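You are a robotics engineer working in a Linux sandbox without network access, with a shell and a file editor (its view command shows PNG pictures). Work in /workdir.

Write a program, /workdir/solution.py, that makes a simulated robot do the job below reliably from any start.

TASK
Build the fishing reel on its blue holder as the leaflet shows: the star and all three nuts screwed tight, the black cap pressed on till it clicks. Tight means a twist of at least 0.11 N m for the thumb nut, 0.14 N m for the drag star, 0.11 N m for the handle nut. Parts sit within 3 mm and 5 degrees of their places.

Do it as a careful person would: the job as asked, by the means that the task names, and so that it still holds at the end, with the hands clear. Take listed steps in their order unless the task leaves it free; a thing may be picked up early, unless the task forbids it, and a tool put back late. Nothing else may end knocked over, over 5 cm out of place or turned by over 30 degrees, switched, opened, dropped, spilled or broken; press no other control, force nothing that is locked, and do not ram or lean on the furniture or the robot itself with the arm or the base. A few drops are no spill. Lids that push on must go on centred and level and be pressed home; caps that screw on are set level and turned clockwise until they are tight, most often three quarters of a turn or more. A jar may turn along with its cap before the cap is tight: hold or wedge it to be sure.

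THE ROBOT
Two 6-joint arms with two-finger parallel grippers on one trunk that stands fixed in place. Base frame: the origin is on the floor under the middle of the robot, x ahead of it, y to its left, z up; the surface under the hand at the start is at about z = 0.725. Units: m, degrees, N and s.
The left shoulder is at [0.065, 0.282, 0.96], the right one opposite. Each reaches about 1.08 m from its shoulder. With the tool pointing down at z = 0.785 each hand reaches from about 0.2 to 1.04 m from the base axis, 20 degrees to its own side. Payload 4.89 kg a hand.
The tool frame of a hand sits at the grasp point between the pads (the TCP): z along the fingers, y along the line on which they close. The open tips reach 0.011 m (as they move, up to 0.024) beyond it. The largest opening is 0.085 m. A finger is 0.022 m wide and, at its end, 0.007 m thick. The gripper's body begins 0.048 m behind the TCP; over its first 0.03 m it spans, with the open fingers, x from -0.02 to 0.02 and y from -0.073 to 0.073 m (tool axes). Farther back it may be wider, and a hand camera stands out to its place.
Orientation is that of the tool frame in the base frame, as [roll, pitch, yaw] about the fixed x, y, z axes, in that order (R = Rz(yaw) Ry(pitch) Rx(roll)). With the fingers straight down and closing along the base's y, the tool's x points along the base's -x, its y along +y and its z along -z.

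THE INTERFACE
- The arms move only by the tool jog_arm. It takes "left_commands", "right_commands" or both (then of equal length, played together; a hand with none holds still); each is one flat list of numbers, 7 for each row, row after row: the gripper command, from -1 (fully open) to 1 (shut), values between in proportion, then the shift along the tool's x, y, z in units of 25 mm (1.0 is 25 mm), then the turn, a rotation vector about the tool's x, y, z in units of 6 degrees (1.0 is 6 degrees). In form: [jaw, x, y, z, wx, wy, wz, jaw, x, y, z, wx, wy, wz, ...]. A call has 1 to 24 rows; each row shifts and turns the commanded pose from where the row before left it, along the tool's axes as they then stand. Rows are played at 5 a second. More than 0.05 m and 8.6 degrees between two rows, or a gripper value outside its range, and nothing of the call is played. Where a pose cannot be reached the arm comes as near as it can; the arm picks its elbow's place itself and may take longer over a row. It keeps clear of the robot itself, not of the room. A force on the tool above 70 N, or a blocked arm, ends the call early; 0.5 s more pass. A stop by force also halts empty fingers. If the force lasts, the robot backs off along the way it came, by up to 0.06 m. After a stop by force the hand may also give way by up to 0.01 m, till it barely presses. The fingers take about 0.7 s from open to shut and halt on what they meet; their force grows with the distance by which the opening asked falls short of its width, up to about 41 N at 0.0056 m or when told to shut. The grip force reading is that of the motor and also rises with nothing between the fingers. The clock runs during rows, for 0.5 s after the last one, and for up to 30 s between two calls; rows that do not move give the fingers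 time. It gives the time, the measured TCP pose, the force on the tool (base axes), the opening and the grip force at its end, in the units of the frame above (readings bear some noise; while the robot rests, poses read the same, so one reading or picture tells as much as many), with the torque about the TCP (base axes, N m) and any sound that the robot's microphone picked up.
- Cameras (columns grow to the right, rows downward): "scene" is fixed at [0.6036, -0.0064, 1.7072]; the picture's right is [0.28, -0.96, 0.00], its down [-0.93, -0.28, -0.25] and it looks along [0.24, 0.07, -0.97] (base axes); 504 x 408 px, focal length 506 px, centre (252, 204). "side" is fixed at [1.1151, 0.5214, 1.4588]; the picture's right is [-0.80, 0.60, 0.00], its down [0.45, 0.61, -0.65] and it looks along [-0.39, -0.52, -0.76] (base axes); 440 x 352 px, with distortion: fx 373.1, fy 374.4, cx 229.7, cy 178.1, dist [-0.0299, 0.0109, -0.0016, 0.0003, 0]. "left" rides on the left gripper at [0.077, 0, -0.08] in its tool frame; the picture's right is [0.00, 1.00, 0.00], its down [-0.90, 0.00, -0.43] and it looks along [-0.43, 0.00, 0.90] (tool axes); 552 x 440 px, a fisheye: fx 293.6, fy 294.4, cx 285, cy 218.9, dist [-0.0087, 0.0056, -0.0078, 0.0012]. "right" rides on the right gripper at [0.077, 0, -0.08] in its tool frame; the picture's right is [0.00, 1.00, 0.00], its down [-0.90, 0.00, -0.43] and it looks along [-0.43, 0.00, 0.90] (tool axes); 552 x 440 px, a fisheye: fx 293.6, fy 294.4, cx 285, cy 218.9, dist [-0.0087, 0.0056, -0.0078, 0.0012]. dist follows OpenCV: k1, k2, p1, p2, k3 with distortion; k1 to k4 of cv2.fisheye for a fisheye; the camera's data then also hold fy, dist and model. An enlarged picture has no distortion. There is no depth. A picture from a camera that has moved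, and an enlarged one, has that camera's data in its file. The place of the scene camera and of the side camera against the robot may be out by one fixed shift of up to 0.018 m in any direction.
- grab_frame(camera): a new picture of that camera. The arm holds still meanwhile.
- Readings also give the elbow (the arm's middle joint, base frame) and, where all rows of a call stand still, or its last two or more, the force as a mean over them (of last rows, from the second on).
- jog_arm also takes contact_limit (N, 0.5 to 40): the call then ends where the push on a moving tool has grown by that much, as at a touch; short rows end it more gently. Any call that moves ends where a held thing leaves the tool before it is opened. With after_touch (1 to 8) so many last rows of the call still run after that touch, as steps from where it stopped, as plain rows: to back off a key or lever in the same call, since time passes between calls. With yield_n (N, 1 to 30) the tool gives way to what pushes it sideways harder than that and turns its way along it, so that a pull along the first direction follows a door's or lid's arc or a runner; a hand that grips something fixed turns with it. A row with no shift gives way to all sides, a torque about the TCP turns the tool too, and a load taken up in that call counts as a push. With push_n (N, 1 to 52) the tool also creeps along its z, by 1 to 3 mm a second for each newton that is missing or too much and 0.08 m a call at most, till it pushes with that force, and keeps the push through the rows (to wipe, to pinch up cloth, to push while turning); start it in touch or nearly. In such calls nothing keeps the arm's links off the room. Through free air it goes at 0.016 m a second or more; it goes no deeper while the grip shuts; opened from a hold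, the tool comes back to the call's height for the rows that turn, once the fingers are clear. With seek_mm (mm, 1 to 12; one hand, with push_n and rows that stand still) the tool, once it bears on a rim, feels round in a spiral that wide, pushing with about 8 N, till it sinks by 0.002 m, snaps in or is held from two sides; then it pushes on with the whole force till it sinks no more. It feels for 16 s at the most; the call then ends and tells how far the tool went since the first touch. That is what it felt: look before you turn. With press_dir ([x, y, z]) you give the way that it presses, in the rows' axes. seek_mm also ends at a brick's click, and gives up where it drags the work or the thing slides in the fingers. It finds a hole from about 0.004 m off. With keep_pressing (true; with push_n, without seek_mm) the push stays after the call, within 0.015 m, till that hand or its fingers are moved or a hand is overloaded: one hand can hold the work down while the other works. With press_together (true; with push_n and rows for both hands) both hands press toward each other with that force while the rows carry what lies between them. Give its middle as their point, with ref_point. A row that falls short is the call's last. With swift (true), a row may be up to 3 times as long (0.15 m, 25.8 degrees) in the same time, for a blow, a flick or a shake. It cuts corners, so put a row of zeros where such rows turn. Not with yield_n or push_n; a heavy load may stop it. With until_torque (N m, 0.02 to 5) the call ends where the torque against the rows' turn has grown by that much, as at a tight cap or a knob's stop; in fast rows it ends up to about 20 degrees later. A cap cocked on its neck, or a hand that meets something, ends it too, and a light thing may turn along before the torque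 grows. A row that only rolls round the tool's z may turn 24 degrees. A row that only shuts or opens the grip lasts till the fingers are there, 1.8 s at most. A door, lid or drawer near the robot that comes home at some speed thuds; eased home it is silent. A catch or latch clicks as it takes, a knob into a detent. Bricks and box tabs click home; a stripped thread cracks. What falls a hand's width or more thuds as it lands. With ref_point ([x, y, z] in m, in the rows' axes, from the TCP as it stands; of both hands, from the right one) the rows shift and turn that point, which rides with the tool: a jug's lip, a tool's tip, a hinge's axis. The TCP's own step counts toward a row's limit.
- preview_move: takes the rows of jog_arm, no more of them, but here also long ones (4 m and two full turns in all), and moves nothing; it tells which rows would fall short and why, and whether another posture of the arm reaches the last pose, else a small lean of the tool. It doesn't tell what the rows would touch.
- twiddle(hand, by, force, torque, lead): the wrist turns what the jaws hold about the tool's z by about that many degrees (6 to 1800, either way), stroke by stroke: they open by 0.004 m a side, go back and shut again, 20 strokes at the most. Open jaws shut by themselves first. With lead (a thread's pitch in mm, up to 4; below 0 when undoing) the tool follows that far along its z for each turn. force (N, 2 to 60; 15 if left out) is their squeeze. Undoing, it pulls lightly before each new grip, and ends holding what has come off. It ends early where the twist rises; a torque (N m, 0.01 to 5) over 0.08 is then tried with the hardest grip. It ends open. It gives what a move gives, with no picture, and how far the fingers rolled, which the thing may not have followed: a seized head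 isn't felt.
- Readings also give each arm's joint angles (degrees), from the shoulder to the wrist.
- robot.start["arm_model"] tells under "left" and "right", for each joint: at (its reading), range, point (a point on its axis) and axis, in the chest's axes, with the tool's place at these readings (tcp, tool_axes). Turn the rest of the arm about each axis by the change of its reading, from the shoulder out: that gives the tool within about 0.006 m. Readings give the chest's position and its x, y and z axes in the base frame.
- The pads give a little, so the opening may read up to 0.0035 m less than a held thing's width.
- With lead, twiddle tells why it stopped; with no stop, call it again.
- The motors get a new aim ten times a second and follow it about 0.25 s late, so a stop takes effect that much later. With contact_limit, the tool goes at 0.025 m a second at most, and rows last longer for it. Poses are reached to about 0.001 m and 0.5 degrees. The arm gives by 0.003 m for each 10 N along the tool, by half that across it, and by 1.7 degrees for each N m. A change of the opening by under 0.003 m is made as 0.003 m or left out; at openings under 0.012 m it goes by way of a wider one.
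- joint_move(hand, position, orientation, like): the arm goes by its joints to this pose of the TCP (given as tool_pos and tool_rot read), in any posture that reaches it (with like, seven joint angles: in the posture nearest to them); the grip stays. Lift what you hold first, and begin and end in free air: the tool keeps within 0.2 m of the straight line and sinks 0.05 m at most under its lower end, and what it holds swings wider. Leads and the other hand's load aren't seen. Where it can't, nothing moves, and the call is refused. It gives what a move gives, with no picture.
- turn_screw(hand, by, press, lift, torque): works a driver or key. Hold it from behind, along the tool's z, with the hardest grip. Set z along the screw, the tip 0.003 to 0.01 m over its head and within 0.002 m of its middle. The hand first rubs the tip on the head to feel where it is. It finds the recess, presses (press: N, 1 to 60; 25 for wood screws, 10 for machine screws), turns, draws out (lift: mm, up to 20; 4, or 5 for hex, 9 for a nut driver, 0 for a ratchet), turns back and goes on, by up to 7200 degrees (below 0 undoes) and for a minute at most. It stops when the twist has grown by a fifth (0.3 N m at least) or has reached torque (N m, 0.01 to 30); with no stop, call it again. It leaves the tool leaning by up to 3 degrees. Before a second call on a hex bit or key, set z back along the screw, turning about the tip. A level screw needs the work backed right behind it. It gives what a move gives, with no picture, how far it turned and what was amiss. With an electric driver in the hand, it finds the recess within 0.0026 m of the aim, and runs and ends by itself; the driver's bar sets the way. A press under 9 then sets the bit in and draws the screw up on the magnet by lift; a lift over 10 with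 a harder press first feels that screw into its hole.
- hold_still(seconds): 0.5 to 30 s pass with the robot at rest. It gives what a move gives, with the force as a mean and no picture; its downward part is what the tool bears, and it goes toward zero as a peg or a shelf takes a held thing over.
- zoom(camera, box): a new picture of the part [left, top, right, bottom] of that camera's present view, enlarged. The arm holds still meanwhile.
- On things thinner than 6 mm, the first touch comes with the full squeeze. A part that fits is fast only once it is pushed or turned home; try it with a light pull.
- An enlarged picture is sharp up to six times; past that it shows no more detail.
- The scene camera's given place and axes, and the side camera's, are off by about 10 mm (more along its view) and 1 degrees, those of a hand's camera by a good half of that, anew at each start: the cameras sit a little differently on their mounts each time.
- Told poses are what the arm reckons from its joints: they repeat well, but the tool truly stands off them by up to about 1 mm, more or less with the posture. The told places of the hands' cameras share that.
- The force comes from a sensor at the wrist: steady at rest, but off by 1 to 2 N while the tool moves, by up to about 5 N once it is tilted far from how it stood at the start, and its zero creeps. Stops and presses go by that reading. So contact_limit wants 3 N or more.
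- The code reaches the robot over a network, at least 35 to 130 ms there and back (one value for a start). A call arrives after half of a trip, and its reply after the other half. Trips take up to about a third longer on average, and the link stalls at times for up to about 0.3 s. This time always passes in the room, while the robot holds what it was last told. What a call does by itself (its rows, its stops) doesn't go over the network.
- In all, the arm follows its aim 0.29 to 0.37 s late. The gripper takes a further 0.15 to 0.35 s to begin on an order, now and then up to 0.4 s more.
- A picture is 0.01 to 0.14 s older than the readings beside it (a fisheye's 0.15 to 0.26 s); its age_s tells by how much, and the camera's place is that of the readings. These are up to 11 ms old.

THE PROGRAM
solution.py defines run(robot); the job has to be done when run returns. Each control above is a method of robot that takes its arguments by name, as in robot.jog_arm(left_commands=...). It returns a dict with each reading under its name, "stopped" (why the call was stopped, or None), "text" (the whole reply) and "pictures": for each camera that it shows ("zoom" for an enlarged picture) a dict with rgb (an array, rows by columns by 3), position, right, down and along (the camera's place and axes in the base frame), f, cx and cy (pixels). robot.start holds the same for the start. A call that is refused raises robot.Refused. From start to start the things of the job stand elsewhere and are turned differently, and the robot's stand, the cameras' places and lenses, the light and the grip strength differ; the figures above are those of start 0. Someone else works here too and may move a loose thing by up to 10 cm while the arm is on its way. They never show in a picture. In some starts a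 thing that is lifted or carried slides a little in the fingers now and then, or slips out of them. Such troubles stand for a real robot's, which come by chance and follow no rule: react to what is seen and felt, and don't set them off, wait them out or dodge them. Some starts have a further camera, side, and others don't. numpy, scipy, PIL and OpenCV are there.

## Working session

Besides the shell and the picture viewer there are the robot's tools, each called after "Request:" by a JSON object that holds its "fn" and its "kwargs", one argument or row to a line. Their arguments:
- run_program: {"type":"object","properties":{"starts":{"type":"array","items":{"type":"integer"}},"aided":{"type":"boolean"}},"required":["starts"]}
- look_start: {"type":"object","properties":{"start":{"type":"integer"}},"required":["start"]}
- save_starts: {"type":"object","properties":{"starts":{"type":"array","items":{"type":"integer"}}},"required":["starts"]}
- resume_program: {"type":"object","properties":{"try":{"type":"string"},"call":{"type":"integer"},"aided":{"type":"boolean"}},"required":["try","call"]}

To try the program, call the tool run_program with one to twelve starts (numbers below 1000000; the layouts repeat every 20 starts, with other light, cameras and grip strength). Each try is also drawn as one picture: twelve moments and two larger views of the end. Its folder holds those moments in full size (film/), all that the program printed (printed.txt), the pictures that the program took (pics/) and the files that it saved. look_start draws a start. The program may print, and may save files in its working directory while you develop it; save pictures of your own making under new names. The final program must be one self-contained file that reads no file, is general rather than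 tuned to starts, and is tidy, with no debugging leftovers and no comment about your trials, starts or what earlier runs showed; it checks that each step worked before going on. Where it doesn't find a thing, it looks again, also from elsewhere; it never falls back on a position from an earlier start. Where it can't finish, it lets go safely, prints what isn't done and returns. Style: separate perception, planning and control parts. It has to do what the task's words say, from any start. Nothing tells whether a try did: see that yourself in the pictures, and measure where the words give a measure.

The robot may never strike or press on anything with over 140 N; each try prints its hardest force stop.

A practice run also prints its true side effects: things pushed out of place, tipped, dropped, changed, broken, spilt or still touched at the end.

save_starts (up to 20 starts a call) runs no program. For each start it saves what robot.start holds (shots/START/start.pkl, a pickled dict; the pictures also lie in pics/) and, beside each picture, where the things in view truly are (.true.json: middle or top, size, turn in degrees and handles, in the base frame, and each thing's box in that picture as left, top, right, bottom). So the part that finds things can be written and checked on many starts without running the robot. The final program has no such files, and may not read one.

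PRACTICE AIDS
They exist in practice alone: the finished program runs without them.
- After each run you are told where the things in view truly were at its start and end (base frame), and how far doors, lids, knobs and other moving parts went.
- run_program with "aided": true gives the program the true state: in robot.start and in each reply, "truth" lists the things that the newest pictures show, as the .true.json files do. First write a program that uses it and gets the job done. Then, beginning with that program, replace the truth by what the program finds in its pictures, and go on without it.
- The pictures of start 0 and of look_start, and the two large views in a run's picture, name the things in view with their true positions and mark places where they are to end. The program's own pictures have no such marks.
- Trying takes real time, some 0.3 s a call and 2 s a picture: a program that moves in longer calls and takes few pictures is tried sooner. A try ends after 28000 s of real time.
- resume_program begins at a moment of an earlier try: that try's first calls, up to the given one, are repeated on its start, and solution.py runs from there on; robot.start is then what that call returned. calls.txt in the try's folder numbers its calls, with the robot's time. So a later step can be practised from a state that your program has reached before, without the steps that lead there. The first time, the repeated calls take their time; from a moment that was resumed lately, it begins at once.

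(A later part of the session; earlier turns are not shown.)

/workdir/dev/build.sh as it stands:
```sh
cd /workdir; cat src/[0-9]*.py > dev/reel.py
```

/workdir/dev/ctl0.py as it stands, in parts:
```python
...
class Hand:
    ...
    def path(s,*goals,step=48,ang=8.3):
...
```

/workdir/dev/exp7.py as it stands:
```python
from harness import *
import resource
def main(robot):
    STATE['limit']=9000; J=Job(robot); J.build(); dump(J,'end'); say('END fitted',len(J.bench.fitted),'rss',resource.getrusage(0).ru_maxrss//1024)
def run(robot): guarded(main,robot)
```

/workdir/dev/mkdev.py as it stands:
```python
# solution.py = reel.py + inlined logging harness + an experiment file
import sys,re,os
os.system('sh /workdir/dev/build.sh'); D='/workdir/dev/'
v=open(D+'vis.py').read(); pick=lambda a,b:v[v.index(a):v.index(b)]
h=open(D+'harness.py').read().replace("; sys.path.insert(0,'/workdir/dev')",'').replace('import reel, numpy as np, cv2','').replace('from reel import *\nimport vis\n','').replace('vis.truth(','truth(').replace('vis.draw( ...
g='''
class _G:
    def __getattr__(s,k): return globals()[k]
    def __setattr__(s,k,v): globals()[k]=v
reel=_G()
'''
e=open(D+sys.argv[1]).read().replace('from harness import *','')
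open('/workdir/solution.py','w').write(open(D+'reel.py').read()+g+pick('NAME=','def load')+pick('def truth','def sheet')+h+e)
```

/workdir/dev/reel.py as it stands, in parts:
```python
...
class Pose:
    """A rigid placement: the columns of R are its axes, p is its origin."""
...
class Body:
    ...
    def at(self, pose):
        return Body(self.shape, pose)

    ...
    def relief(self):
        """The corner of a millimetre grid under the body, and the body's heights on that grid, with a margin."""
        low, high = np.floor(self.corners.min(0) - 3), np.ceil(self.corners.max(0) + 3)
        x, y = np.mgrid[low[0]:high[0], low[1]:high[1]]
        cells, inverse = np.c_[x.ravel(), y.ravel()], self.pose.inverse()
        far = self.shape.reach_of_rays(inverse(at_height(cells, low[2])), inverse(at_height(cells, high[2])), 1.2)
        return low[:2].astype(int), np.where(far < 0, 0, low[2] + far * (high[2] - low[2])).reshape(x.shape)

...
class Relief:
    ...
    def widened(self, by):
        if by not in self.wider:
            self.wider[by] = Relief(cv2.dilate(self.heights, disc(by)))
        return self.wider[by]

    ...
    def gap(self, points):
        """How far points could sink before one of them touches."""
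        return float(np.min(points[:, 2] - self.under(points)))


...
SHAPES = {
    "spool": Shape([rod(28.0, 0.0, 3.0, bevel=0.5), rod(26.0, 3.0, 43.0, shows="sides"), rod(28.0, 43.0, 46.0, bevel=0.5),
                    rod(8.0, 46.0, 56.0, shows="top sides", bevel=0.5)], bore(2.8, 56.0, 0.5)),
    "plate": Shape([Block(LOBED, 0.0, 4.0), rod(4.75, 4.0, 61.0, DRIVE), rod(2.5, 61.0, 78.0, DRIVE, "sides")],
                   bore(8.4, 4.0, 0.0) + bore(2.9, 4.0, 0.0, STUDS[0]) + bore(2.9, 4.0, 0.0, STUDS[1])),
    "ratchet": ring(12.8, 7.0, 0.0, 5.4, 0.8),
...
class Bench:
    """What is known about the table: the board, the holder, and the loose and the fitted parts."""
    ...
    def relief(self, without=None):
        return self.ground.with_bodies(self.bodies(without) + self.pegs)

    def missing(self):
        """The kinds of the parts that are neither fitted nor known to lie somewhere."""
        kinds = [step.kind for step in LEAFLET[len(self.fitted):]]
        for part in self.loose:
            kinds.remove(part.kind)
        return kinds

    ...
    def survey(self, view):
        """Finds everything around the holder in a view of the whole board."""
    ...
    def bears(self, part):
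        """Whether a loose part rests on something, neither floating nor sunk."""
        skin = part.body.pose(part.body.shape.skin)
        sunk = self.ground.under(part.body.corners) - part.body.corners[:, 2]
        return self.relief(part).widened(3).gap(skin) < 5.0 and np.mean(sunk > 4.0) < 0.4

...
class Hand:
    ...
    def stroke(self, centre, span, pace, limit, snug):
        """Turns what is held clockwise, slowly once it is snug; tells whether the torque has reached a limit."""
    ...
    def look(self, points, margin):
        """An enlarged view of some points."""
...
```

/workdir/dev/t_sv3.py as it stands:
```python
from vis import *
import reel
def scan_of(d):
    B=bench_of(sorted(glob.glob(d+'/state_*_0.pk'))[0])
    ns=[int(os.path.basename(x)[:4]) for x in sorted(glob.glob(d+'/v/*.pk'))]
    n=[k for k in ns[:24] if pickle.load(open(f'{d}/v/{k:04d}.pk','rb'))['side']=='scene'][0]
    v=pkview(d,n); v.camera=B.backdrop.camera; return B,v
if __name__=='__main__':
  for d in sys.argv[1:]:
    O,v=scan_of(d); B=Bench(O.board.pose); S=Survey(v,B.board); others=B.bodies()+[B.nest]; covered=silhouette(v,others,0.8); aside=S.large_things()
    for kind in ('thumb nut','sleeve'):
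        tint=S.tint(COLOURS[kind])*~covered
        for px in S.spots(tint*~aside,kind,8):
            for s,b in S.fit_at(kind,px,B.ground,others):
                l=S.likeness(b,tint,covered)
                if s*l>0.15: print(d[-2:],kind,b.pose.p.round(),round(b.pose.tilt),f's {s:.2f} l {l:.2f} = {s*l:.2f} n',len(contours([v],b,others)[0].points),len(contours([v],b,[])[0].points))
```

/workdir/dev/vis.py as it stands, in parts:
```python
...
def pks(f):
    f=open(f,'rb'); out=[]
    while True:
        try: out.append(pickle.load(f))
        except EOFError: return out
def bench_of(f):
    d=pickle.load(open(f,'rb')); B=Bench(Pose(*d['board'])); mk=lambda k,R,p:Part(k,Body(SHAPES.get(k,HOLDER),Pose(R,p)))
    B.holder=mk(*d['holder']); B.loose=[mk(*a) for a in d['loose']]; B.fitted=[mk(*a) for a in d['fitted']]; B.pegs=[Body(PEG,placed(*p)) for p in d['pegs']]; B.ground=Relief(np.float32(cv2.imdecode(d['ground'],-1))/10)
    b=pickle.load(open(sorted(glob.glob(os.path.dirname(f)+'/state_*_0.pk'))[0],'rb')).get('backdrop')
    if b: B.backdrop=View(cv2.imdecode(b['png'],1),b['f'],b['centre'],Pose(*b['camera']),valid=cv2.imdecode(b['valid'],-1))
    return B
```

```bash
cd /workdir/dev; cat > t_sv2.py <<'E'
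from t_sv3 import *
import multiprocessing as mp; cv2.setNumThreads(1)
def one(d):
    O,w=scan_of(d)
    B=Bench(O.board.pose); t=time.process_time(); B.survey(w)
    return d[-2:],B.missing(),[(p.kind,p.body.pose.p.round().tolist(),round(p.body.pose.tilt)) for p in B.loose if not any(q.kind==p.kind and np.linalg.norm(q.body.pose.p-p.body.pose.p)<3 for q in O.loose)],len(B.pegs),len(O.pegs),round(time.process_time()-t),[p.kind for p in B.loose if not B.bears(p)]
with mp.Pool(2) as P: print(*P.map(one,sys.argv[1:],1),sep='\n')
E
timeout 550 python3 t_sv2.py ../runs/022_start{81,90} ../runs/020_start*
python3 - <<'E'
from vis import *
import re
# bears on all two-view fits of loose parts
for d in sorted(glob.glob('../runs/022_start*')+glob.glob('../runs/020_start*')):
    sts=sorted(glob.glob(d+'/state_0*.pk')); cache={}
    for kind,ns,s,R,p,oth in pks(d+'/fits.pk'):
        if len(ns)==2 and kind in SHAPES and s>0.45:
            f=[x for x in sts if int(os.path.basename(x)[6:10])<=ns[0]][-1]
            if f not in cache: cache={f:bench_of(f)}
            B=cache[f]; c=[q for q in B.loose if q.kind==kind]
            if not c: continue
            q=min(c,key=lambda q:np.linalg.norm(q.body.pose.p-p)); q.body=q.body.at(Pose(R,p))
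            if not B.bears(q): print(d[-2:],kind,ns,round(s,2),p,round(q.body.pose.tilt),B.relief(q).widened(3).gap(q.body.pose(q.body.shape.skin)))
E
```

```text
('81', [], [('sleeve', [867.0, -1.0, 737.0], 0), ('thumb nut', [690.0, -59.0, 737.0], 0)], 15, 19, 7, [])
('90', [], [('thumb nut', [864.0, -4.0, 737.0], 0)], 14, 15, 7, [])
('40', [], [], 14, 14, 8, [])
('42', [], [], 15, 15, 7, [])
('44', [], [], 14, 14, 7, [])
('45', [], [], 14, 14, 8, [])
('47', [], [], 13, 13, 7, [])
('49', [], [], 15, 15, 7, [])
('51', [], [('star', [761.0, -255.0, 741.0], 0)], 15, 21, 8, [])
('54', [], [], 14, 14, 8, [])
('57', [], [], 14, 14, 7, [])
('59', [], [], 15, 15, 8, [])
81 thumb nut [85, 88] 0.56 [866.2   -0.85 744.06] 0 7.051721141147937
```

```bash
cd /workdir/dev; python3 mkdev.py exp7.py; timeout 500 python3 t_fake.py 1 2>&1 | tail -5
```

```text
                  ~~~~~~~~~~~^^
  File "/workdir/dev/reel.py", line 1721, in glance
    return view_of(self.robot.grab_frame(camera="scene")["pictures"]["scene"], self.camera)
                   ^^^^^^^^^^^^^^^^^^^^^
AttributeError: 'Fake' object has no attribute 'grab_frame'
```

Request:
{"fn": "run_program", "kwargs": {
  "starts": [101,103,106,108,110,112,113,114,115,116]
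}}

```text
start 101: the simulator could not run this start; take another

start 103: the program ran to its end; ended at 1448 s after 1021 calls; force stops 0; side effects: none; picture: runs/023_start103/film.png
truly, at the start (base frame, m): braid spool middle [0.775, 0.015, 0.765], turned 100.0 degrees; drive plate middle [0.85, 0.141, 0.786], turned -90.0 degrees; pinion middle [0.921, -0.193, 0.732], turned -178.0 degrees; ratchet wheel middle [0.76, 0.08, 0.745], turned -90.0 degrees; main gear middle [0.76, 0.155, 0.747], turned -90.0 degrees; carbon washer middle [0.68, 0.17, 0.746], turned -90.0 degrees; steel washer middle [0.68, 0.046, 0.746], turned -90.0 degrees; carbon washer middle [0.68, 0.108, 0.746], turned -90.0 degrees; steel washer middle [0.68, -0.016, 0.746], turned -90.0 degrees; spacer sleeve middle [0.678, -0.08, 0.747], turned -90.0 degrees; side cover middle [0.848, -0.231, 0.757], turned -90.0 degrees; crank handle middle [0.777, -0.429, 0.75], turned 65.0 degrees; thumb nut middle [0.754, -0.194, 0.743], turned 69.0 degrees; thumb nut middle [0.696, -0.145, 0.743], turned 69.0 degrees; spool cap middle [0.899, -0.351, 0.744], turned -120.0 degrees; drag star middle [0.76, -0.305, 0.746], turned -90.0 degrees
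truly, at the end (base frame, m): braid spool middle [0.791, -0.1, 0.789], turned 78.0 degrees; drive plate middle [0.79, -0.103, 0.848], turned -91.0 degrees; pinion middle [0.791, -0.1, 0.824], turned -99.0 degrees; ratchet wheel middle [0.79, -0.124, 0.816], turned -32.0 degrees; main gear middle [0.79, -0.123, 0.825], turned -52.0 degrees; carbon washer middle [0.79, -0.124, 0.834], turned -76.0 degrees; steel washer middle [0.79, -0.124, 0.836], turned -51.0 degrees; carbon washer middle [0.79, -0.124, 0.831], turned -52.0 degrees; steel washer middle [0.79, -0.124, 0.833], turned -46.0 degrees; spacer sleeve middle [0.79, -0.124, 0.847], turned -51.0 degrees; side cover middle [0.79, -0.104, 0.833], turned -91.0 degrees; crank handle middle [0.79, -0.124, 0.883], turned 88.0 degrees; thumb nut middle [0.824, -0.095, 0.849], turned 63.0 degrees; thumb nut middle [0.757, -0.094, 0.849], turned 101.0 degrees; spool cap middle [0.79, -0.101, 0.85], turned 179.0 degrees; drag star middle [0.79, -0.124, 0.864], turned -79.0 degrees

start 106: the simulator could not run this start; take another

start 108: the program ran to its end; ended at 1534 s after 1048 calls; force stops 0; side effects: none; picture: runs/023_start108/film.png
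truly, at the start (base frame, m): braid spool middle [0.905, 0.075, 0.765], turned -90.0 degrees; drive plate middle [0.9, 0.192, 0.786], turned -90.0 degrees; pinion middle [0.813, 0.034, 0.744], turned -105.0 degrees; ratchet wheel middle [0.81, 0.13, 0.745], turned -90.0 degrees; main gear middle [0.81, 0.205, 0.747], turned -90.0 degrees; carbon washer middle [0.73, 0.22, 0.746], turned -90.0 degrees; steel washer middle [0.73, 0.096, 0.746], turned -90.0 degrees; carbon washer middle [0.73, 0.158, 0.746], turned -90.0 degrees; steel washer middle [0.73, 0.034, 0.746], turned -90.0 degrees; spacer sleeve middle [0.731, -0.152, 0.747], turned 19.0 degrees; side cover middle [0.97, -0.322, 0.755], turned -95.0 degrees; crank handle middle [0.816, -0.352, 0.751], turned 89.0 degrees; thumb nut middle [0.794, -0.14, 0.743], turned -162.0 degrees; thumb nut middle [0.762, -0.063, 0.743], turned 2.0 degrees; spool cap middle [0.9, -0.209, 0.744], turned 158.0 degrees; drag star middle [0.81, -0.255, 0.746], turned -90.0 degrees
truly, at the end (base frame, m): braid spool middle [0.84, -0.05, 0.789], turned -82.0 degrees; drive plate middle [0.841, -0.054, 0.848], turned -91.0 degrees; pinion middle [0.84, -0.05, 0.824], turned -74.0 degrees; ratchet wheel middle [0.84, -0.074, 0.816], turned -51.0 degrees; main gear middle [0.841, -0.074, 0.825], turned -141.0 degrees; carbon washer middle [0.84, -0.075, 0.834], turned -63.0 degrees; steel washer middle [0.84, -0.074, 0.836], turned -61.0 degrees; carbon washer middle [0.84, -0.074, 0.831], turned -41.0 degrees; steel washer middle [0.84, -0.074, 0.833], turned -49.0 degrees; spacer sleeve middle [0.84, -0.074, 0.847], turned 169.0 degrees; side cover middle [0.841, -0.054, 0.833], turned -91.0 degrees; crank handle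 middle [0.841, -0.074, 0.883], turned 89.0 degrees; thumb nut middle [0.874, -0.044, 0.849], turned -163.0 degrees; thumb nut middle [0.807, -0.043, 0.849], turned 1.0 degrees; spool cap middle [0.841, -0.05, 0.85], turned -143.0 degrees; drag star middle [0.84, -0.074, 0.864], turned -130.0 degrees

start 110: the program ran to its end; ended at 1555 s after 1063 calls; force stops 0; side effects: none; picture: runs/023_start110/film.png
truly, at the start (base frame, m): braid spool middle [0.81, 0.102, 0.765], turned -5.0 degrees; drive plate middle [0.85, 0.241, 0.786], turned -90.0 degrees; pinion middle [0.74, -0.081, 0.744], turned -64.0 degrees; ratchet wheel middle [0.76, 0.18, 0.745], turned -90.0 degrees; main gear middle [0.76, 0.255, 0.747], turned -90.0 degrees; carbon washer middle [0.68, 0.27, 0.746], turned -90.0 degrees; steel washer middle [0.68, 0.146, 0.746], turned -90.0 degrees; carbon washer middle [0.68, 0.208, 0.746], turned -90.0 degrees; steel washer middle [0.68, 0.084, 0.746], turned -90.0 degrees; spacer sleeve middle [0.72, 0.087, 0.747], turned -69.0 degrees; side cover middle [0.878, -0.134, 0.757], turned -82.0 degrees; crank handle middle [0.881, -0.297, 0.751], turned 135.0 degrees; thumb nut middle [0.863, -0.004, 0.743], turned -81.0 degrees; thumb nut middle [0.735, 0.14, 0.743], turned 12.0 degrees; spool cap middle [0.76, -0.125, 0.744], turned -90.0 degrees; drag star middle [0.76, -0.205, 0.746], turned -90.0 degrees
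truly, at the end (base frame, m): braid spool middle [0.79, 0.0, 0.789], turned -6.0 degrees; drive plate middle [0.791, -0.003, 0.848], turned -91.0 degrees; pinion middle [0.79, 0.0, 0.824], turned -147.0 degrees; ratchet wheel middle [0.79, -0.024, 0.816], turned -137.0 degrees; main gear middle [0.79, -0.024, 0.825], turned -161.0 degrees; carbon washer middle [0.79, -0.023, 0.834], turned -151.0 degrees; steel washer middle [0.79, -0.024, 0.836], turned -137.0 degrees; carbon washer middle [0.79, -0.023, 0.831], turned -158.0 degrees; steel washer middle [0.79, -0.024, 0.833], turned -136.0 degrees; spacer sleeve middle [0.79, -0.024, 0.847], turned -120.0 degrees; side cover middle [0.79, -0.003, 0.833], turned -91.0 degrees; crank handle middle [0.79, -0.024, 0.883], turned 89.0 degrees; thumb nut middle [0.824, 0.005, 0.849], turned -95.0 degrees; thumb nut middle [0.757, 0.007, 0.849], turned -13.0 degrees; spool cap middle [0.791, 0.0, 0.85], turned -63.0 degrees; drag star middle [0.79, -0.024, 0.864], turned -70.0 degrees

start 112: the program ran to its end; ended at 1653 s after 1102 calls; force stops 0; side effects: none; picture: runs/023_start112/film.png
truly, at the start (base frame, m): braid spool middle [0.855, 0.125, 0.765], turned -90.0 degrees; drive plate middle [0.85, 0.241, 0.786], turned -90.0 degrees; pinion middle [0.867, 0.039, 0.744], turned -162.0 degrees; ratchet wheel middle [0.76, 0.18, 0.745], turned -90.0 degrees; main gear middle [0.76, 0.255, 0.747], turned -90.0 degrees; carbon washer middle [0.68, 0.27, 0.746], turned -90.0 degrees; steel washer middle [0.68, 0.146, 0.746], turned -90.0 degrees; carbon washer middle [0.68, 0.208, 0.746], turned -90.0 degrees; steel washer middle [0.68, 0.084, 0.746], turned -90.0 degrees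; spacer sleeve middle [0.701, -0.075, 0.747], turned 69.0 degrees; side cover middle [0.738, -0.306, 0.757], turned 124.0 degrees; crank handle middle [0.853, -0.186, 0.751], turned -106.0 degrees; thumb nut middle [0.663, -0.012, 0.743], turned -147.0 degrees; thumb nut middle [0.871, -0.013, 0.743], turned -116.0 degrees; spool cap middle [0.796, -0.145, 0.744], turned -173.0 degrees; drag star middle [0.76, -0.205, 0.746], turned -90.0 degrees
truly, at the end (base frame, m): braid spool middle [0.79, -0.001, 0.789], turned -80.0 degrees; drive plate middle [0.791, -0.004, 0.848], turned -91.0 degrees; pinion middle [0.791, -0.001, 0.824], turned 111.0 degrees; ratchet wheel middle [0.791, -0.024, 0.816], turned -141.0 degrees; main gear middle [0.79, -0.024, 0.825], turned -160.0 degrees; carbon washer middle [0.79, -0.024, 0.834], turned -150.0 degrees; steel washer middle [0.79, -0.024, 0.836], turned -131.0 degrees; carbon washer middle [0.791, -0.025, 0.831], turned -148.0 degrees; steel washer middle [0.791, -0.024, 0.833], turned -138.0 degrees; spacer sleeve middle [0.791, -0.024, 0.847], turned 98.0 degrees; side cover middle [0.791, -0.004, 0.833], turned -91.0 degrees; crank handle middle [0.791, -0.024, 0.883], turned -92.0 degrees; thumb nut middle [0.757, 0.006, 0.849], turned -161.0 degrees; thumb nut middle [0.824, 0.005, 0.849], turned -118.0 degrees; spool cap middle [0.791, 0.0, 0.85], turned -144.0 degrees; drag star middle [0.791, -0.024, 0.864], turned -69.0 degrees

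start 113: the simulator could not run this start; take another

start 114: the simulator could not run this start; take another

start 115: the program ran to its end; ended at 1506 s after 1037 calls; force stops 0; side effects: none; picture: runs/023_start115/film.png
truly, at the start (base frame, m): braid spool middle [0.905, 0.025, 0.765], turned -90.0 degrees; drive plate middle [0.9, 0.142, 0.786], turned -90.0 degrees; pinion middle [0.913, -0.072, 0.744], turned 120.0 degrees; ratchet wheel middle [0.81, 0.08, 0.745], turned -90.0 degrees; main gear middle [0.81, 0.155, 0.747], turned -90.0 degrees; carbon washer middle [0.73, 0.17, 0.746], turned -90.0 degrees; steel washer middle [0.73, 0.046, 0.746], turned -90.0 degrees; carbon washer middle [0.73, 0.108, 0.746], turned -90.0 degrees; steel washer middle [0.73, -0.016, 0.746], turned -90.0 degrees; spacer sleeve middle [0.756, -0.098, 0.747], turned 148.0 degrees; side cover middle [0.898, -0.231, 0.757], turned -90.0 degrees; crank handle middle [0.799, -0.379, 0.751], turned 28.0 degrees; thumb nut middle [0.831, -0.176, 0.743], turned 62.0 degrees; thumb nut middle [0.76, -0.055, 0.743], turned -122.0 degrees; spool cap middle [0.866, -0.307, 0.744], turned 34.0 degrees; drag star middle [0.81, -0.305, 0.746], turned -90.0 degrees
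truly, at the end (base frame, m): braid spool middle [0.84, -0.1, 0.789], turned -109.0 degrees; drive plate middle [0.84, -0.103, 0.848], turned -91.0 degrees; pinion middle [0.84, -0.1, 0.824], turned -152.0 degrees; ratchet wheel middle [0.84, -0.124, 0.816], turned -51.0 degrees; main gear middle [0.84, -0.124, 0.825], turned -42.0 degrees; carbon washer middle [0.84, -0.124, 0.834], turned -63.0 degrees; steel washer middle [0.84, -0.124, 0.836], turned -49.0 degrees; carbon washer middle [0.84, -0.124, 0.831], turned -41.0 degrees; steel washer middle [0.84, -0.124, 0.833], turned -48.0 degrees; spacer sleeve middle [0.84, -0.124, 0.847], turned -164.0 degrees; side cover middle [0.84, -0.103, 0.833], turned -91.0 degrees; crank handle middle [0.84, -0.124, 0.883], turned 89.0 degrees; thumb nut middle [0.874, -0.094, 0.849], turned -26.0 degrees; thumb nut middle [0.807, -0.093, 0.849], turned 150.0 degrees; spool cap middle [0.84, -0.1, 0.85], turned 122.0 degrees; drag star middle [0.84, -0.124, 0.864], turned -81.0 degrees

start 116: the simulator could not run this start; take another
```

```bash
cd /workdir/runs; ls -d 023_*; for d in 023_*; do echo "== $d"; grep -v "^ *$" $d/printed.txt | cut -c1-220 | tail -n 14; tail -n 2 $d/log.txt | cut -c1-200; done | head -150; free -m; df -h /workdir | tail -1
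```

```text
023_start101
023_start103
023_start106
023_start108
023_start110
023_start112
023_start113
023_start114
023_start115
023_start116
== 023_start101
[125 t179 289s]  feel_round True
[386 t542 933s] SLID steel washer [ 0.61 -0.04 -2.47] [ 0.05 -0.05 -0.01]
[453 t633 1140s] Step 11, cover: nothing is between the fingers
[466 t637 1151s]  forget_strays missing ['cover']
[472 t648 1190s] anyhow cover views[470, 472] s=0.75 foot [836. -99. 737.] at [ 843. -103.  756.] tilt 0 cpu 28
[472 t648 1190s] searched; missing []
[507 t719 1314s] SLID cover [2.15 0.09 0.02] [ 0.13 -3.83  0.21]
[510 t723 1379s]  feel_round True
[515 t728 1429s]  feel_round True
[544 t767 1544s] SLID thumb nut [ 0.48 -0.09 -2.53] [-0.01 -0.04  0.  ]
[552 t776 1592s]  feel_round True
[855 t1272 3983s]  feel_round True
[912 t1348 4176s]  feel_round True
1124 zoom right
     track handle nut views[1124] s=0.86 at [790.55 -23.89 878.78] yaw -110.9 tilt 0.1 moved [ 0.05 -0.11 -0.64] 0.1 cpu 0.1
== 023_start103
[1021 t1448 4942s] END fitted 17 rss 305
1021 t1448 +4s r jog21 p[429.0 -428.7 1000.0] r[179.8 0.3 179.7] F[0.1 0.8 0.4] T[-0.07 0.02 -0.01] w25.6 g0 
## END fitted 17 rss 305
== 023_start106
[66 t77 143s]  forget_strays missing ['pinion']
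[73 t99 164s] anyhow pinion views[70, 73] s=0.77 foot [760.  88. 737.] at [759.  87. 743.] tilt 0 cpu 4
[73 t99 164s] searched; missing []
[464 t656 1136s] SLID cover [-0.8  -0.21  1.91] [-0.23  1.34 -3.66]
1090 t1659 +62s r jog24 p[789.8 -23.3 906.9] r[179.9 -0.2 -61.5] F[0.3 -0.5 0.4] T[0.07 0.07 0.16] w15.6 g25 {'until_torque': 0.299}
1091 t1660 +10s r jog13 p[789.7 -23.3 907.0] r[179.9 -0.2 -67.6] F[-0.1 -1.1 0.1] T[0.17 -0.04 -0.01] w15.6 g24 {'until_torque': 0.08} stopped in row 2 (right hand): the torque grew by the amount aske
== 023_start108
[126 t182 294s]  feel_round True
[437 t623 1146s] set_down cover right lean 8>24 tilt 15>0 at [ 740. -310.  737.]
[1048 t1534 4950s] END fitted 17 rss 308
1048 t1534 +4s r jog24 p[430.0 -430.9 999.4] r[179.9 -0.2 -180.0] F[-0.6 -0.5 0.4] T[0.09 -0.1 -0.01] w24.8 g0 
## END fitted 17 rss 308
== 023_start110
[78 t114 154s] set_down thumb nut right lean 3>3 tilt 0>0 at [ 690. -210.  737.]
[1063 t1555 4796s] END fitted 17 rss 310
1063 t1555 +1s r jog1 p[429.0 -428.8 1000.2] r[180.0 0.1 -179.9] F[-0.2 0.5 -0.2] T[-0.04 -0.02 0.0] w24.8 g0 
## END fitted 17 rss 310
== 023_start112
[68 t112 152s] set_down thumb nut right lean 3>3 tilt 0>0 at [ 730. -120.  737.]
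[517 t733 1389s]  feel_round True
[1102 t1653 5446s] END fitted 17 rss 308
1102 t1653 +4s r jog22 p[429.6 -429.6 999.3] r[179.9 0.0 -180.0] F[1.4 0.1 0.2] T[-0.01 0.27 0.03] w25.6 g0 
## END fitted 17 rss 308
== 023_start113
[203 t290 468s]  feel_round True
[548 t786 1705s] Step 12, thumb nut: the thumb nut is not tight on its seat
[586 t846 2006s] Step 12, thumb nut: the thumb nut is not tight on its seat
[648 t964 2765s] Step 12, thumb nut: the thumb nut is not tight on its seat
[848 t1272 4041s]  feel_round True
1100 t1655 +7s l jog1 p[789.3 -73.5 907.5] r[179.8 0.2 -45.1] F[-1.3 -1.1 -0.2] T[0.09 -0.05 0.04] w15.6 g41 
1101 t1656 +8s l jog1 p[789.3 -73.5 907.5] r[179.8 0.2 -45.1] F[-0.4 -1.0 2.0] T[0.1 -0.02 0.04] w15.6 g41 
== 023_start114
[126 t178 270s]  feel_round True
[182 t251 390s] Step 4, pinion: the pinion is not where it was
[196 t258 403s]  forget_strays missing ['pinion']
[203 t270 424s] anyhow pinion views[200, 203] s=0.77 foot [956. 129. 737.] at [956. 128. 744.] tilt 0 cpu 5
[203 t270 424s] searched; missing []
[967 t1347 4495s]  feel_round True
1137 t1608 +10s l jog1 p[887.7 26.4 884.5] r[179.8 18.1 -159.8] F[-1.0 2.5 -1.0] T[0.07 -0.1 0.01] w50.0 g27 
1138 t1609 +6s l jog1 p[887.7 26.4 884.5] r[179.8 18.1 -159.8] F[-1.2 2.6 0.4] T[0.1 -0.08 0.02] w50.0 g28 
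== 023_start115
[201 t293 468s] Step 4, pinion: the pinion does not sit in its place
[360 t519 876s] SLID carbon washer [ 0.02 -0.01  6.53] [0.   0.02 0.  ]
[1037 t1506 4814s] END fitted 17 rss 308
1037 t1506 +4s r jog23 p[429.5 -428.8 998.9] r[179.7 0.1 180.0] F[0.6 0.5 0.6] T[-0.04 0.11 0.0] w25.2 g0 
## END fitted 17 rss 308
== 023_start116
[73 t114 165s] Step 1, spool: the part has shifted in the fingers
[74 t114 167s] SLID spool [ 4.73 -0.2  19.25] [-0.06 -0.17  0.52]
[74 t114 167s] set_down spool left lean 18>18 tilt 0>0 at [930.  50. 735.]
[479 t661 1128s] set_down cover right lean 12>12 tilt 0>0 at [ 840. -170.  737.]
[523 t717 1267s] SLID cover [ 2.18 -0.31 -0.66] [-0.79 -3.6  -0.97]
[526 t722 1334s]  feel_round True
[529 t723 1363s] SLID cover [-2.5  -0.69  0.42] [-1.73  3.95 -2.5 ]
[567 t772 1563s]  feel_round False
[582 t788 1689s]  feel_round False
[594 t801 1777s]  feel_round True
 970 t1423 +1s r jog1 p[921.1 -47.6 891.5] r[-180.0 18.2 -118.3] F[-0.4 3.1 -0.6] T[-0.39 -0.05 -0.07] w25.3 g0 
## DO 13 cap call 970 real 5475
               total        used        free      shared  buff/cache   available
Mem:            3984         340        3676          13         182        3643
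Swap:              0           0           0
/dev/vda        252G   11G   71G  14% /
```

View /workdir/runs/023_start103/film.png

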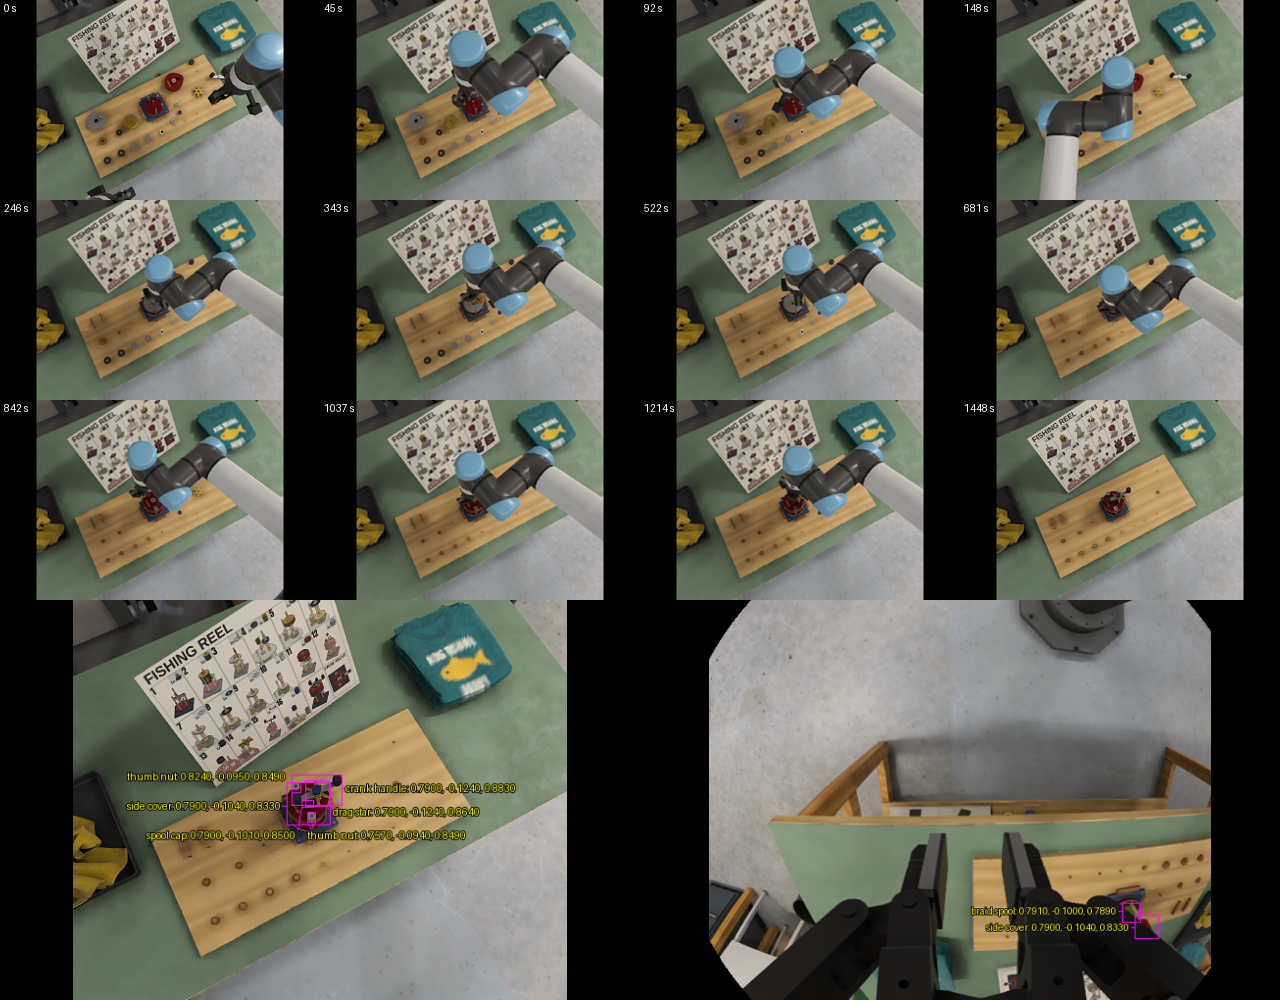

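```bash
cd /workdir/runs
cp ../solution.py ../dev/solution_023.py; cp -r ../src ../src_bak_ctx9
for d in 023_*; do echo $d $(stat -c '%y' $d/solution.py $d/log.txt | cut -c12-19) $(grep "## DO" $d/log.txt | awk '{printf "%s:%s ",$3,$NF}' | cut -d' ' -f10-); done; cat ../dev/strokes.sh; grep -n "## DO 11" -A400 023_start103/log.txt | grep -n "stroke\|until_torque\|DO\|track" | cut -c1-260 | sed -n 1,70p
```

```text
023_start101 12:12:46 13:44:46 9:943 10:1081 10:1190 11:1481 12:2360 13:3881 14:4070 15:4924 16:5040
023_start103 12:13:32 13:35:54 9:884 10:999 11:1131 12:2020 13:2934 14:3146 15:4022 16:4094
023_start106 12:12:46 13:43:52 9:957 10:1067 11:1174 12:1982 13:2901 14:3099 15:3984 16:4048
023_start108 12:13:27 13:35:58 9:964 10:1109 11:1315 12:2229 13:3118 14:3309 15:4117 16:4196
023_start110 12:14:09 13:34:06 9:1029 10:1148 11:1249 12:2043 13:2950 14:3170 15:4011 16:4079
023_start112 12:12:46 13:43:33 9:995 10:1128 11:1271 12:2180 13:3652 14:3813 15:4610 16:4671
023_start113 12:12:45 13:44:00 9:946 10:1027 11:1127 11:1710 11:2014 11:2771 12:3099 13:3926 14:4129 15:5021 16:5083
023_start114 12:14:09 13:44:29 8:887 9:988 10:1084 11:1220 12:2177 13:4409 14:4591
023_start115 12:13:31 13:33:46 8:886 9:1000 10:1112 11:1247 12:2082 13:2916 14:3118 15:4048 16:4135
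023_start116 12:13:29 13:44:45 8:883 9:986 10:1096 11:1382 12:2631 13:5475
#!/bin/sh
# usage: strokes.sh dir stepno from to
awk -v n="$2" '/^## DO/{f=($3==n)} f' $1/log.txt | grep -E "until_torque|twist|## stroke|## DO|## *Step" | sed -E 's/ r\[[^ ]* [^ ]* ([^]]*)\]/ y\1/; s/F\[[^ ]* [^ ]* ([^]]*)\]/F\1/; s/T\[[^ ]* [^ ]* ([^]]*)\]/T\1/; s/p\[[^ ]* [^ ]* ([^]]*)\]/z\1/; s/\{.until_torque.: ([0-9.]*)\}/u\1/; s/stopped in row ([0-9]*).*/STOP\1/; s/## stroke (True|False) span ([0-9]*) snug (.).*/=>\1 \3/; s/## twist/tw/' | sed -n "$3,$4p"
1:554:## DO 11 thumb nut call 453 real 1131
8:561-     track holder views[456, 459] s=0.85 at [ 790.02 -100.66  734.45] yaw 0.2 tilt 0.1 moved [-0.11  0.13 -0.16] 0.1 cpu 0.2
15:568-     track thumb nut views[462, 465] s=0.79 at [ 695.57 -145.56  735.87] yaw 0.3 tilt 0.1 moved [-0.72 -0.01 -1.13] 0.1 cpu 0.2
24:577-     track thumb nut views[473] s=0.77 at [ 695.65 -146.02  735.88] yaw 0.3 tilt 0.1 moved [ 0.08 -0.45  0.02] 0.0 cpu 0.1
30:583-     track thumb nut views[477] s=0.80 at [756.6  -93.94 863.93] yaw 30.4 tilt 0.2 moved [-0.04 -0.02  0.04] 0.1 cpu 0.1
37:590-     track thumb nut views[483] s=0.82 at [757.07 -95.03 849.99] yaw 30.4 tilt 0.3 moved [-0.02 -0.01  0.07] 0.1 cpu 0.1
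41:594-     track thumb nut views[485] s=0.82 at [756.25 -94.71 846.81] yaw 30.3 tilt 0.0 moved [-0.33  0.   -1.19] 0.1 cpu 0.1
49:602-     track holder views[489, 492] s=0.78 at [ 789.94 -100.54  734.15] yaw -0.0 tilt 0.1 moved [-0.08  0.13 -0.3 ] 0.2 cpu 0.2
59:612-     track thumb nut views[500] s=0.77 at [756.73 -94.6  846.55] yaw 29.8 tilt 0.0 moved [ 0.16 -0.21 -1.17] 0.3 cpu 0.1
62:615- 503 t686 +50s r jog16 p[756.5 -94.3 873.2] r[179.9 0.1 34.7] F[-0.3 0.5 2.9] T[-0.01 0.02 0.0] w14.8 g31 {'until_torque': 0.08}
63:616-## stroke False span 320 limit 0.148 snug False
71:624-     track thumb nut views[510] s=0.75 at [756.95 -94.2  845.94] yaw 69.3 tilt 0.1 moved [ 0.13  0.26 -0.61] 0.2 cpu 0.1
74:627- 513 t701 +50s r jog16 p[756.6 -94.0 873.3] r[179.9 0.1 34.8] F[0.1 0.4 2.9] T[-0.04 -0.07 0.02] w14.8 g30 {'until_torque': 0.08}
75:628-## stroke False span 320 limit 0.152 snug False
83:636-     track thumb nut views[520] s=0.79 at [756.88 -94.39 845.45] yaw 108.5 tilt 0.1 moved [ 0.15 -0.39 -0.5 ] 0.6 cpu 0.1
86:639- 523 t716 +51s r jog16 p[756.3 -94.5 873.1] r[179.8 0.2 35.0] F[-2.1 0.3 3.0] T[-0.04 -0.16 0.01] w14.8 g31 {'until_torque': 0.08}
87:640-## stroke False span 320 limit 0.152 snug False
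95:648-     track thumb nut views[530] s=0.79 at [756.9  -94.39 844.63] yaw 147.5 tilt 0.1 moved [ 0.1  -0.21 -0.82] 1.0 cpu 0.1
98:651- 533 t732 +54s r jog16 p[756.7 -94.1 873.5] r[180.0 0.1 35.0] F[1.5 2.0 2.6] T[0.02 0.0 0.01] w14.8 g31 {'until_torque': 0.08}
99:652-## stroke False span 320 limit 0.147 snug False
107:660-     track thumb nut views[540] s=0.79 at [756.91 -94.48 844.05] yaw -172.5 tilt 0.1 moved [ 0.08 -0.3  -0.58] 0.1 cpu 0.1
110:663- 543 t748 +64s r jog16 p[756.7 -94.1 872.9] r[180.0 0.1 34.7] F[-0.7 0.0 0.7] T[-0.02 -0.15 -0.02] w14.8 g31 {'until_torque': 0.08}
111:664-## stroke False span 320 limit 0.143 snug False
119:672-     track thumb nut views[550] s=0.77 at [756.89 -94.42 843.42] yaw -132.7 tilt 0.1 moved [ 0.01 -0.17 -0.63] 0.1 cpu 0.1
122:675- 553 t765 +72s r jog16 p[756.7 -94.0 873.3] r[180.0 0.0 34.6] F[-0.7 0.5 3.1] T[-0.05 -0.05 -0.01] w14.8 g31 {'until_torque': 0.08}
123:676-## stroke False span 320 limit 0.140 snug False
131:684-     track thumb nut views[560] s=0.74 at [756.91 -94.34 842.47] yaw -92.7 tilt 0.1 moved [ 0.08 -0.14 -0.96] 0.4 cpu 0.1
134:687- 563 t781 +64s r jog16 p[756.3 -94.5 872.9] r[-179.9 -0.1 99.6] F[0.1 0.5 0.5] T[0.0 -0.05 -0.06] w14.8 g30 {'until_torque': 0.08} stopped in row 15 (right hand): the torque grew by the amount asked; the commanded pose is now the measured one
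135:688- 564 t785 +68s r jog24 p[756.3 -94.4 872.8] r[180.0 -0.1 79.1] F[-0.7 0.7 0.0] T[-0.06 -0.09 -0.08] w14.8 g31 {'until_torque': 0.198} stopped in row 10 (right hand): the torque grew by the amount asked; the commanded pose is now the measured one
136:689-## stroke True span 320 limit 0.138 snug False
144:697-     track thumb nut views[571] s=0.75 at [756.52 -94.57 841.98] yaw -8.7 tilt 0.1 moved [-0.03 -0.52 -0.49] 0.2 cpu 0.1
147:700- 574 t797 +19s r jog24 p[756.6 -94.5 874.0] r[-180.0 0.1 -11.1] F[0.0 0.4 0.6] T[-0.02 -0.08 -0.1] w14.8 g31 {'until_torque': 0.189} stopped in row 4 (right hand): the torque grew by the amount asked; the commanded pose is now the measured one
148:701-## stroke True span 320 limit 0.139 snug True
151:704-     track thumb nut views[576] s=0.80 at [756.48 -94.51 841.81] yaw -15.4 tilt 0.1 moved [-0.02  0.06 -0.17] 0.6 cpu 0.1
153:706-## DO 12 thumb nut call 577 real 2020
161:714-     track holder views[581, 584] s=0.80 at [ 790.28 -100.91  734.26] yaw 0.0 tilt 0.1 moved [ 0.33 -0.37  0.11] 0.0 cpu 0.3
167:720-     track thumb nut views[587, 589] s=0.79 at [ 753.73 -194.58  736.06] yaw 0.2 tilt 0.1 moved [-0.64 -0.04 -0.93] 0.1 cpu 0.2
175:728-     track thumb nut views[596] s=0.77 at [ 753.51 -194.76  736.05] yaw 0.2 tilt 0.1 moved [-0.21 -0.18 -0.01] 0.0 cpu 0.1
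181:734-     track thumb nut views[600] s=0.73 at [823.74 -95.71 862.74] yaw -0.4 tilt 0.5 moved [-0.01 -0.01 -0.02] 0.0 cpu 0.1
188:741-     track thumb nut views[606] s=0.75 at [823.74 -94.64 846.11] yaw -0.4 tilt 0.2 moved [-0.14  0.05 -0.02] 0.1 cpu 0.1
192:745-     track thumb nut views[608] s=0.75 at [823.42 -94.65 846.42] yaw -0.4 tilt 0.0 moved [-0.26  0.13 -1.58] 0.1 cpu 0.1
200:753-     track holder views[612, 615] s=0.79 at [ 790.06 -100.72  734.53] yaw 0.0 tilt 0.1 moved [-0.22  0.18  0.27] 0.0 cpu 0.3
210:763-     track thumb nut views[623] s=0.84 at [823.8  -94.38 846.41] yaw -0.4 tilt 0.0 moved [ 0.35  0.24 -1.86] 0.0 cpu 0.1
213:766- 626 t866 +53s r jog16 p[823.3 -94.6 873.9] r[179.9 0.1 34.7] F[0.1 0.4 2.7] T[-0.01 -0.03 0.02] w15.5 g31 {'until_torque': 0.08}
214:767-## stroke False span 320 limit 0.142 snug False
222:775-     track thumb nut views[633] s=0.84 at [823.82 -94.67 845.69] yaw 39.3 tilt 0.1 moved [ 0.25 -0.46 -0.73] 0.0 cpu 0.1
225:778- 636 t881 +51s r jog16 p[823.6 -94.6 873.5] r[180.0 0.0 34.8] F[-0.9 0.2 3.4] T[-0.03 -0.1 0.01] w15.3 g31 {'until_torque': 0.08}
226:779-## stroke False span 320 limit 0.146 snug False
234:787-     track thumb nut views[643] s=0.84 at [823.89 -94.75 845.27] yaw 79.0 tilt 0.1 moved [ 0.12 -0.33 -0.41] 0.1 cpu 0.1
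237:790- 646 t896 +51s r jog16 p[823.4 -95.0 873.5] r[-180.0 -0.1 34.9] F[-0.3 0.4 3.1] T[-0.09 -0.11 0.02] w14.8 g31 {'until_torque': 0.08}
238:791-## stroke False span 320 limit 0.145 snug False
246:799-     track thumb nut views[653] s=0.84 at [823.94 -94.66 844.75] yaw 119.1 tilt 0.1 moved [ 0.07 -0.23 -0.52] 0.2 cpu 0.1
249:802- 656 t911 +53s r jog16 p[824.0 -94.6 873.5] r[179.8 0.1 34.7] F[-0.6 0.5 3.2] T[-0.09 -0.08 0.01] w14.8 g30 {'until_torque': 0.08}
250:803-## stroke False span 320 limit 0.144 snug False
258:811-     track thumb nut views[663] s=0.83 at [824.04 -94.62 843.75] yaw 158.3 tilt 0.1 moved [ 0.18 -0.28 -1.  ] 0.5 cpu 0.1
261:814- 666 t926 +61s r jog16 p[823.3 -94.8 873.4] r[180.0 0.0 34.9] F[0.5 0.6 2.7] T[-0.02 -0.03 0.02] w14.8 g31 {'until_torque': 0.08}
262:815-## stroke False span 320 limit 0.147 snug False
270:823-     track thumb nut views[673] s=0.84 at [824.03 -94.69 843.09] yaw -161.7 tilt 0.1 moved [ 0.13 -0.44 -0.65] 0.1 cpu 0.1
273:826- 676 t942 +63s r jog16 p[823.0 -95.2 873.5] r[179.9 0.3 35.0] F[-1.0 -1.4 4.0] T[-0.05 0.0 0.02] w14.8 g31 {'until_torque': 0.08}
274:827-## stroke False span 320 limit 0.146 snug False
282:835-     track thumb nut views[683] s=0.83 at [824.06 -94.66 842.21] yaw -122.3 tilt 0.1 moved [ 0.12 -0.36 -0.88] 0.6 cpu 0.1
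285:838- 686 t958 +77s r jog16 p[823.8 -94.9 873.0] r[180.0 -0.1 113.4] F[0.4 0.9 0.7] T[-0.09 -0.08 -0.07] w14.8 g31 {'until_torque': 0.08} stopped in row 13 (right hand): the torque grew by the amount asked; the commanded pose is now the measured one
286:839- 687 t963 +66s r jog24 p[823.5 -94.9 873.1] r[180.0 -0.1 89.0] F[-0.6 0.8 0.7] T[-0.07 -0.07 -0.14] w14.8 g31 {'until_torque': 0.206} stopped in row 12 (right hand): the torque grew by the amount asked; the commanded pose is now the measured one
287:840-## stroke True span 320 limit 0.136 snug False
295:848-     track thumb nut views[694] s=0.83 at [823.62 -94.56 841.7 ] yaw -28.1 tilt 0.0 moved [ 0.17 -0.55 -0.51] 0.2 cpu 0.1
298:851- 697 t975 +13s r jog24 p[822.6 -94.5 874.5] r[179.9 0.1 -5.3] F[0.1 0.6 0.8] T[-0.04 -0.06 -0.1] w14.8 g30 {'until_torque': 0.081} stopped in row 2 (right hand): the torque grew by the amount asked; the commanded pose is now the measured one
299:852-## stroke True span 320 limit 0.141 snug True
302:855-     track thumb nut views[699] s=0.83 at [823.7  -94.63 841.74] yaw -28.5 tilt 0.0 moved [ 0.09 -0.07  0.04] 0.1 cpu 0.1
304:857-## DO 13 cap call 700 real 2934
311:864-     track holder views[704, 706] s=0.85 at [ 790.11 -100.56  734.5 ] yaw 0.0 tilt 0.1 moved [ 0.05  0.16 -0.03] 0.0 cpu 0.2
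```

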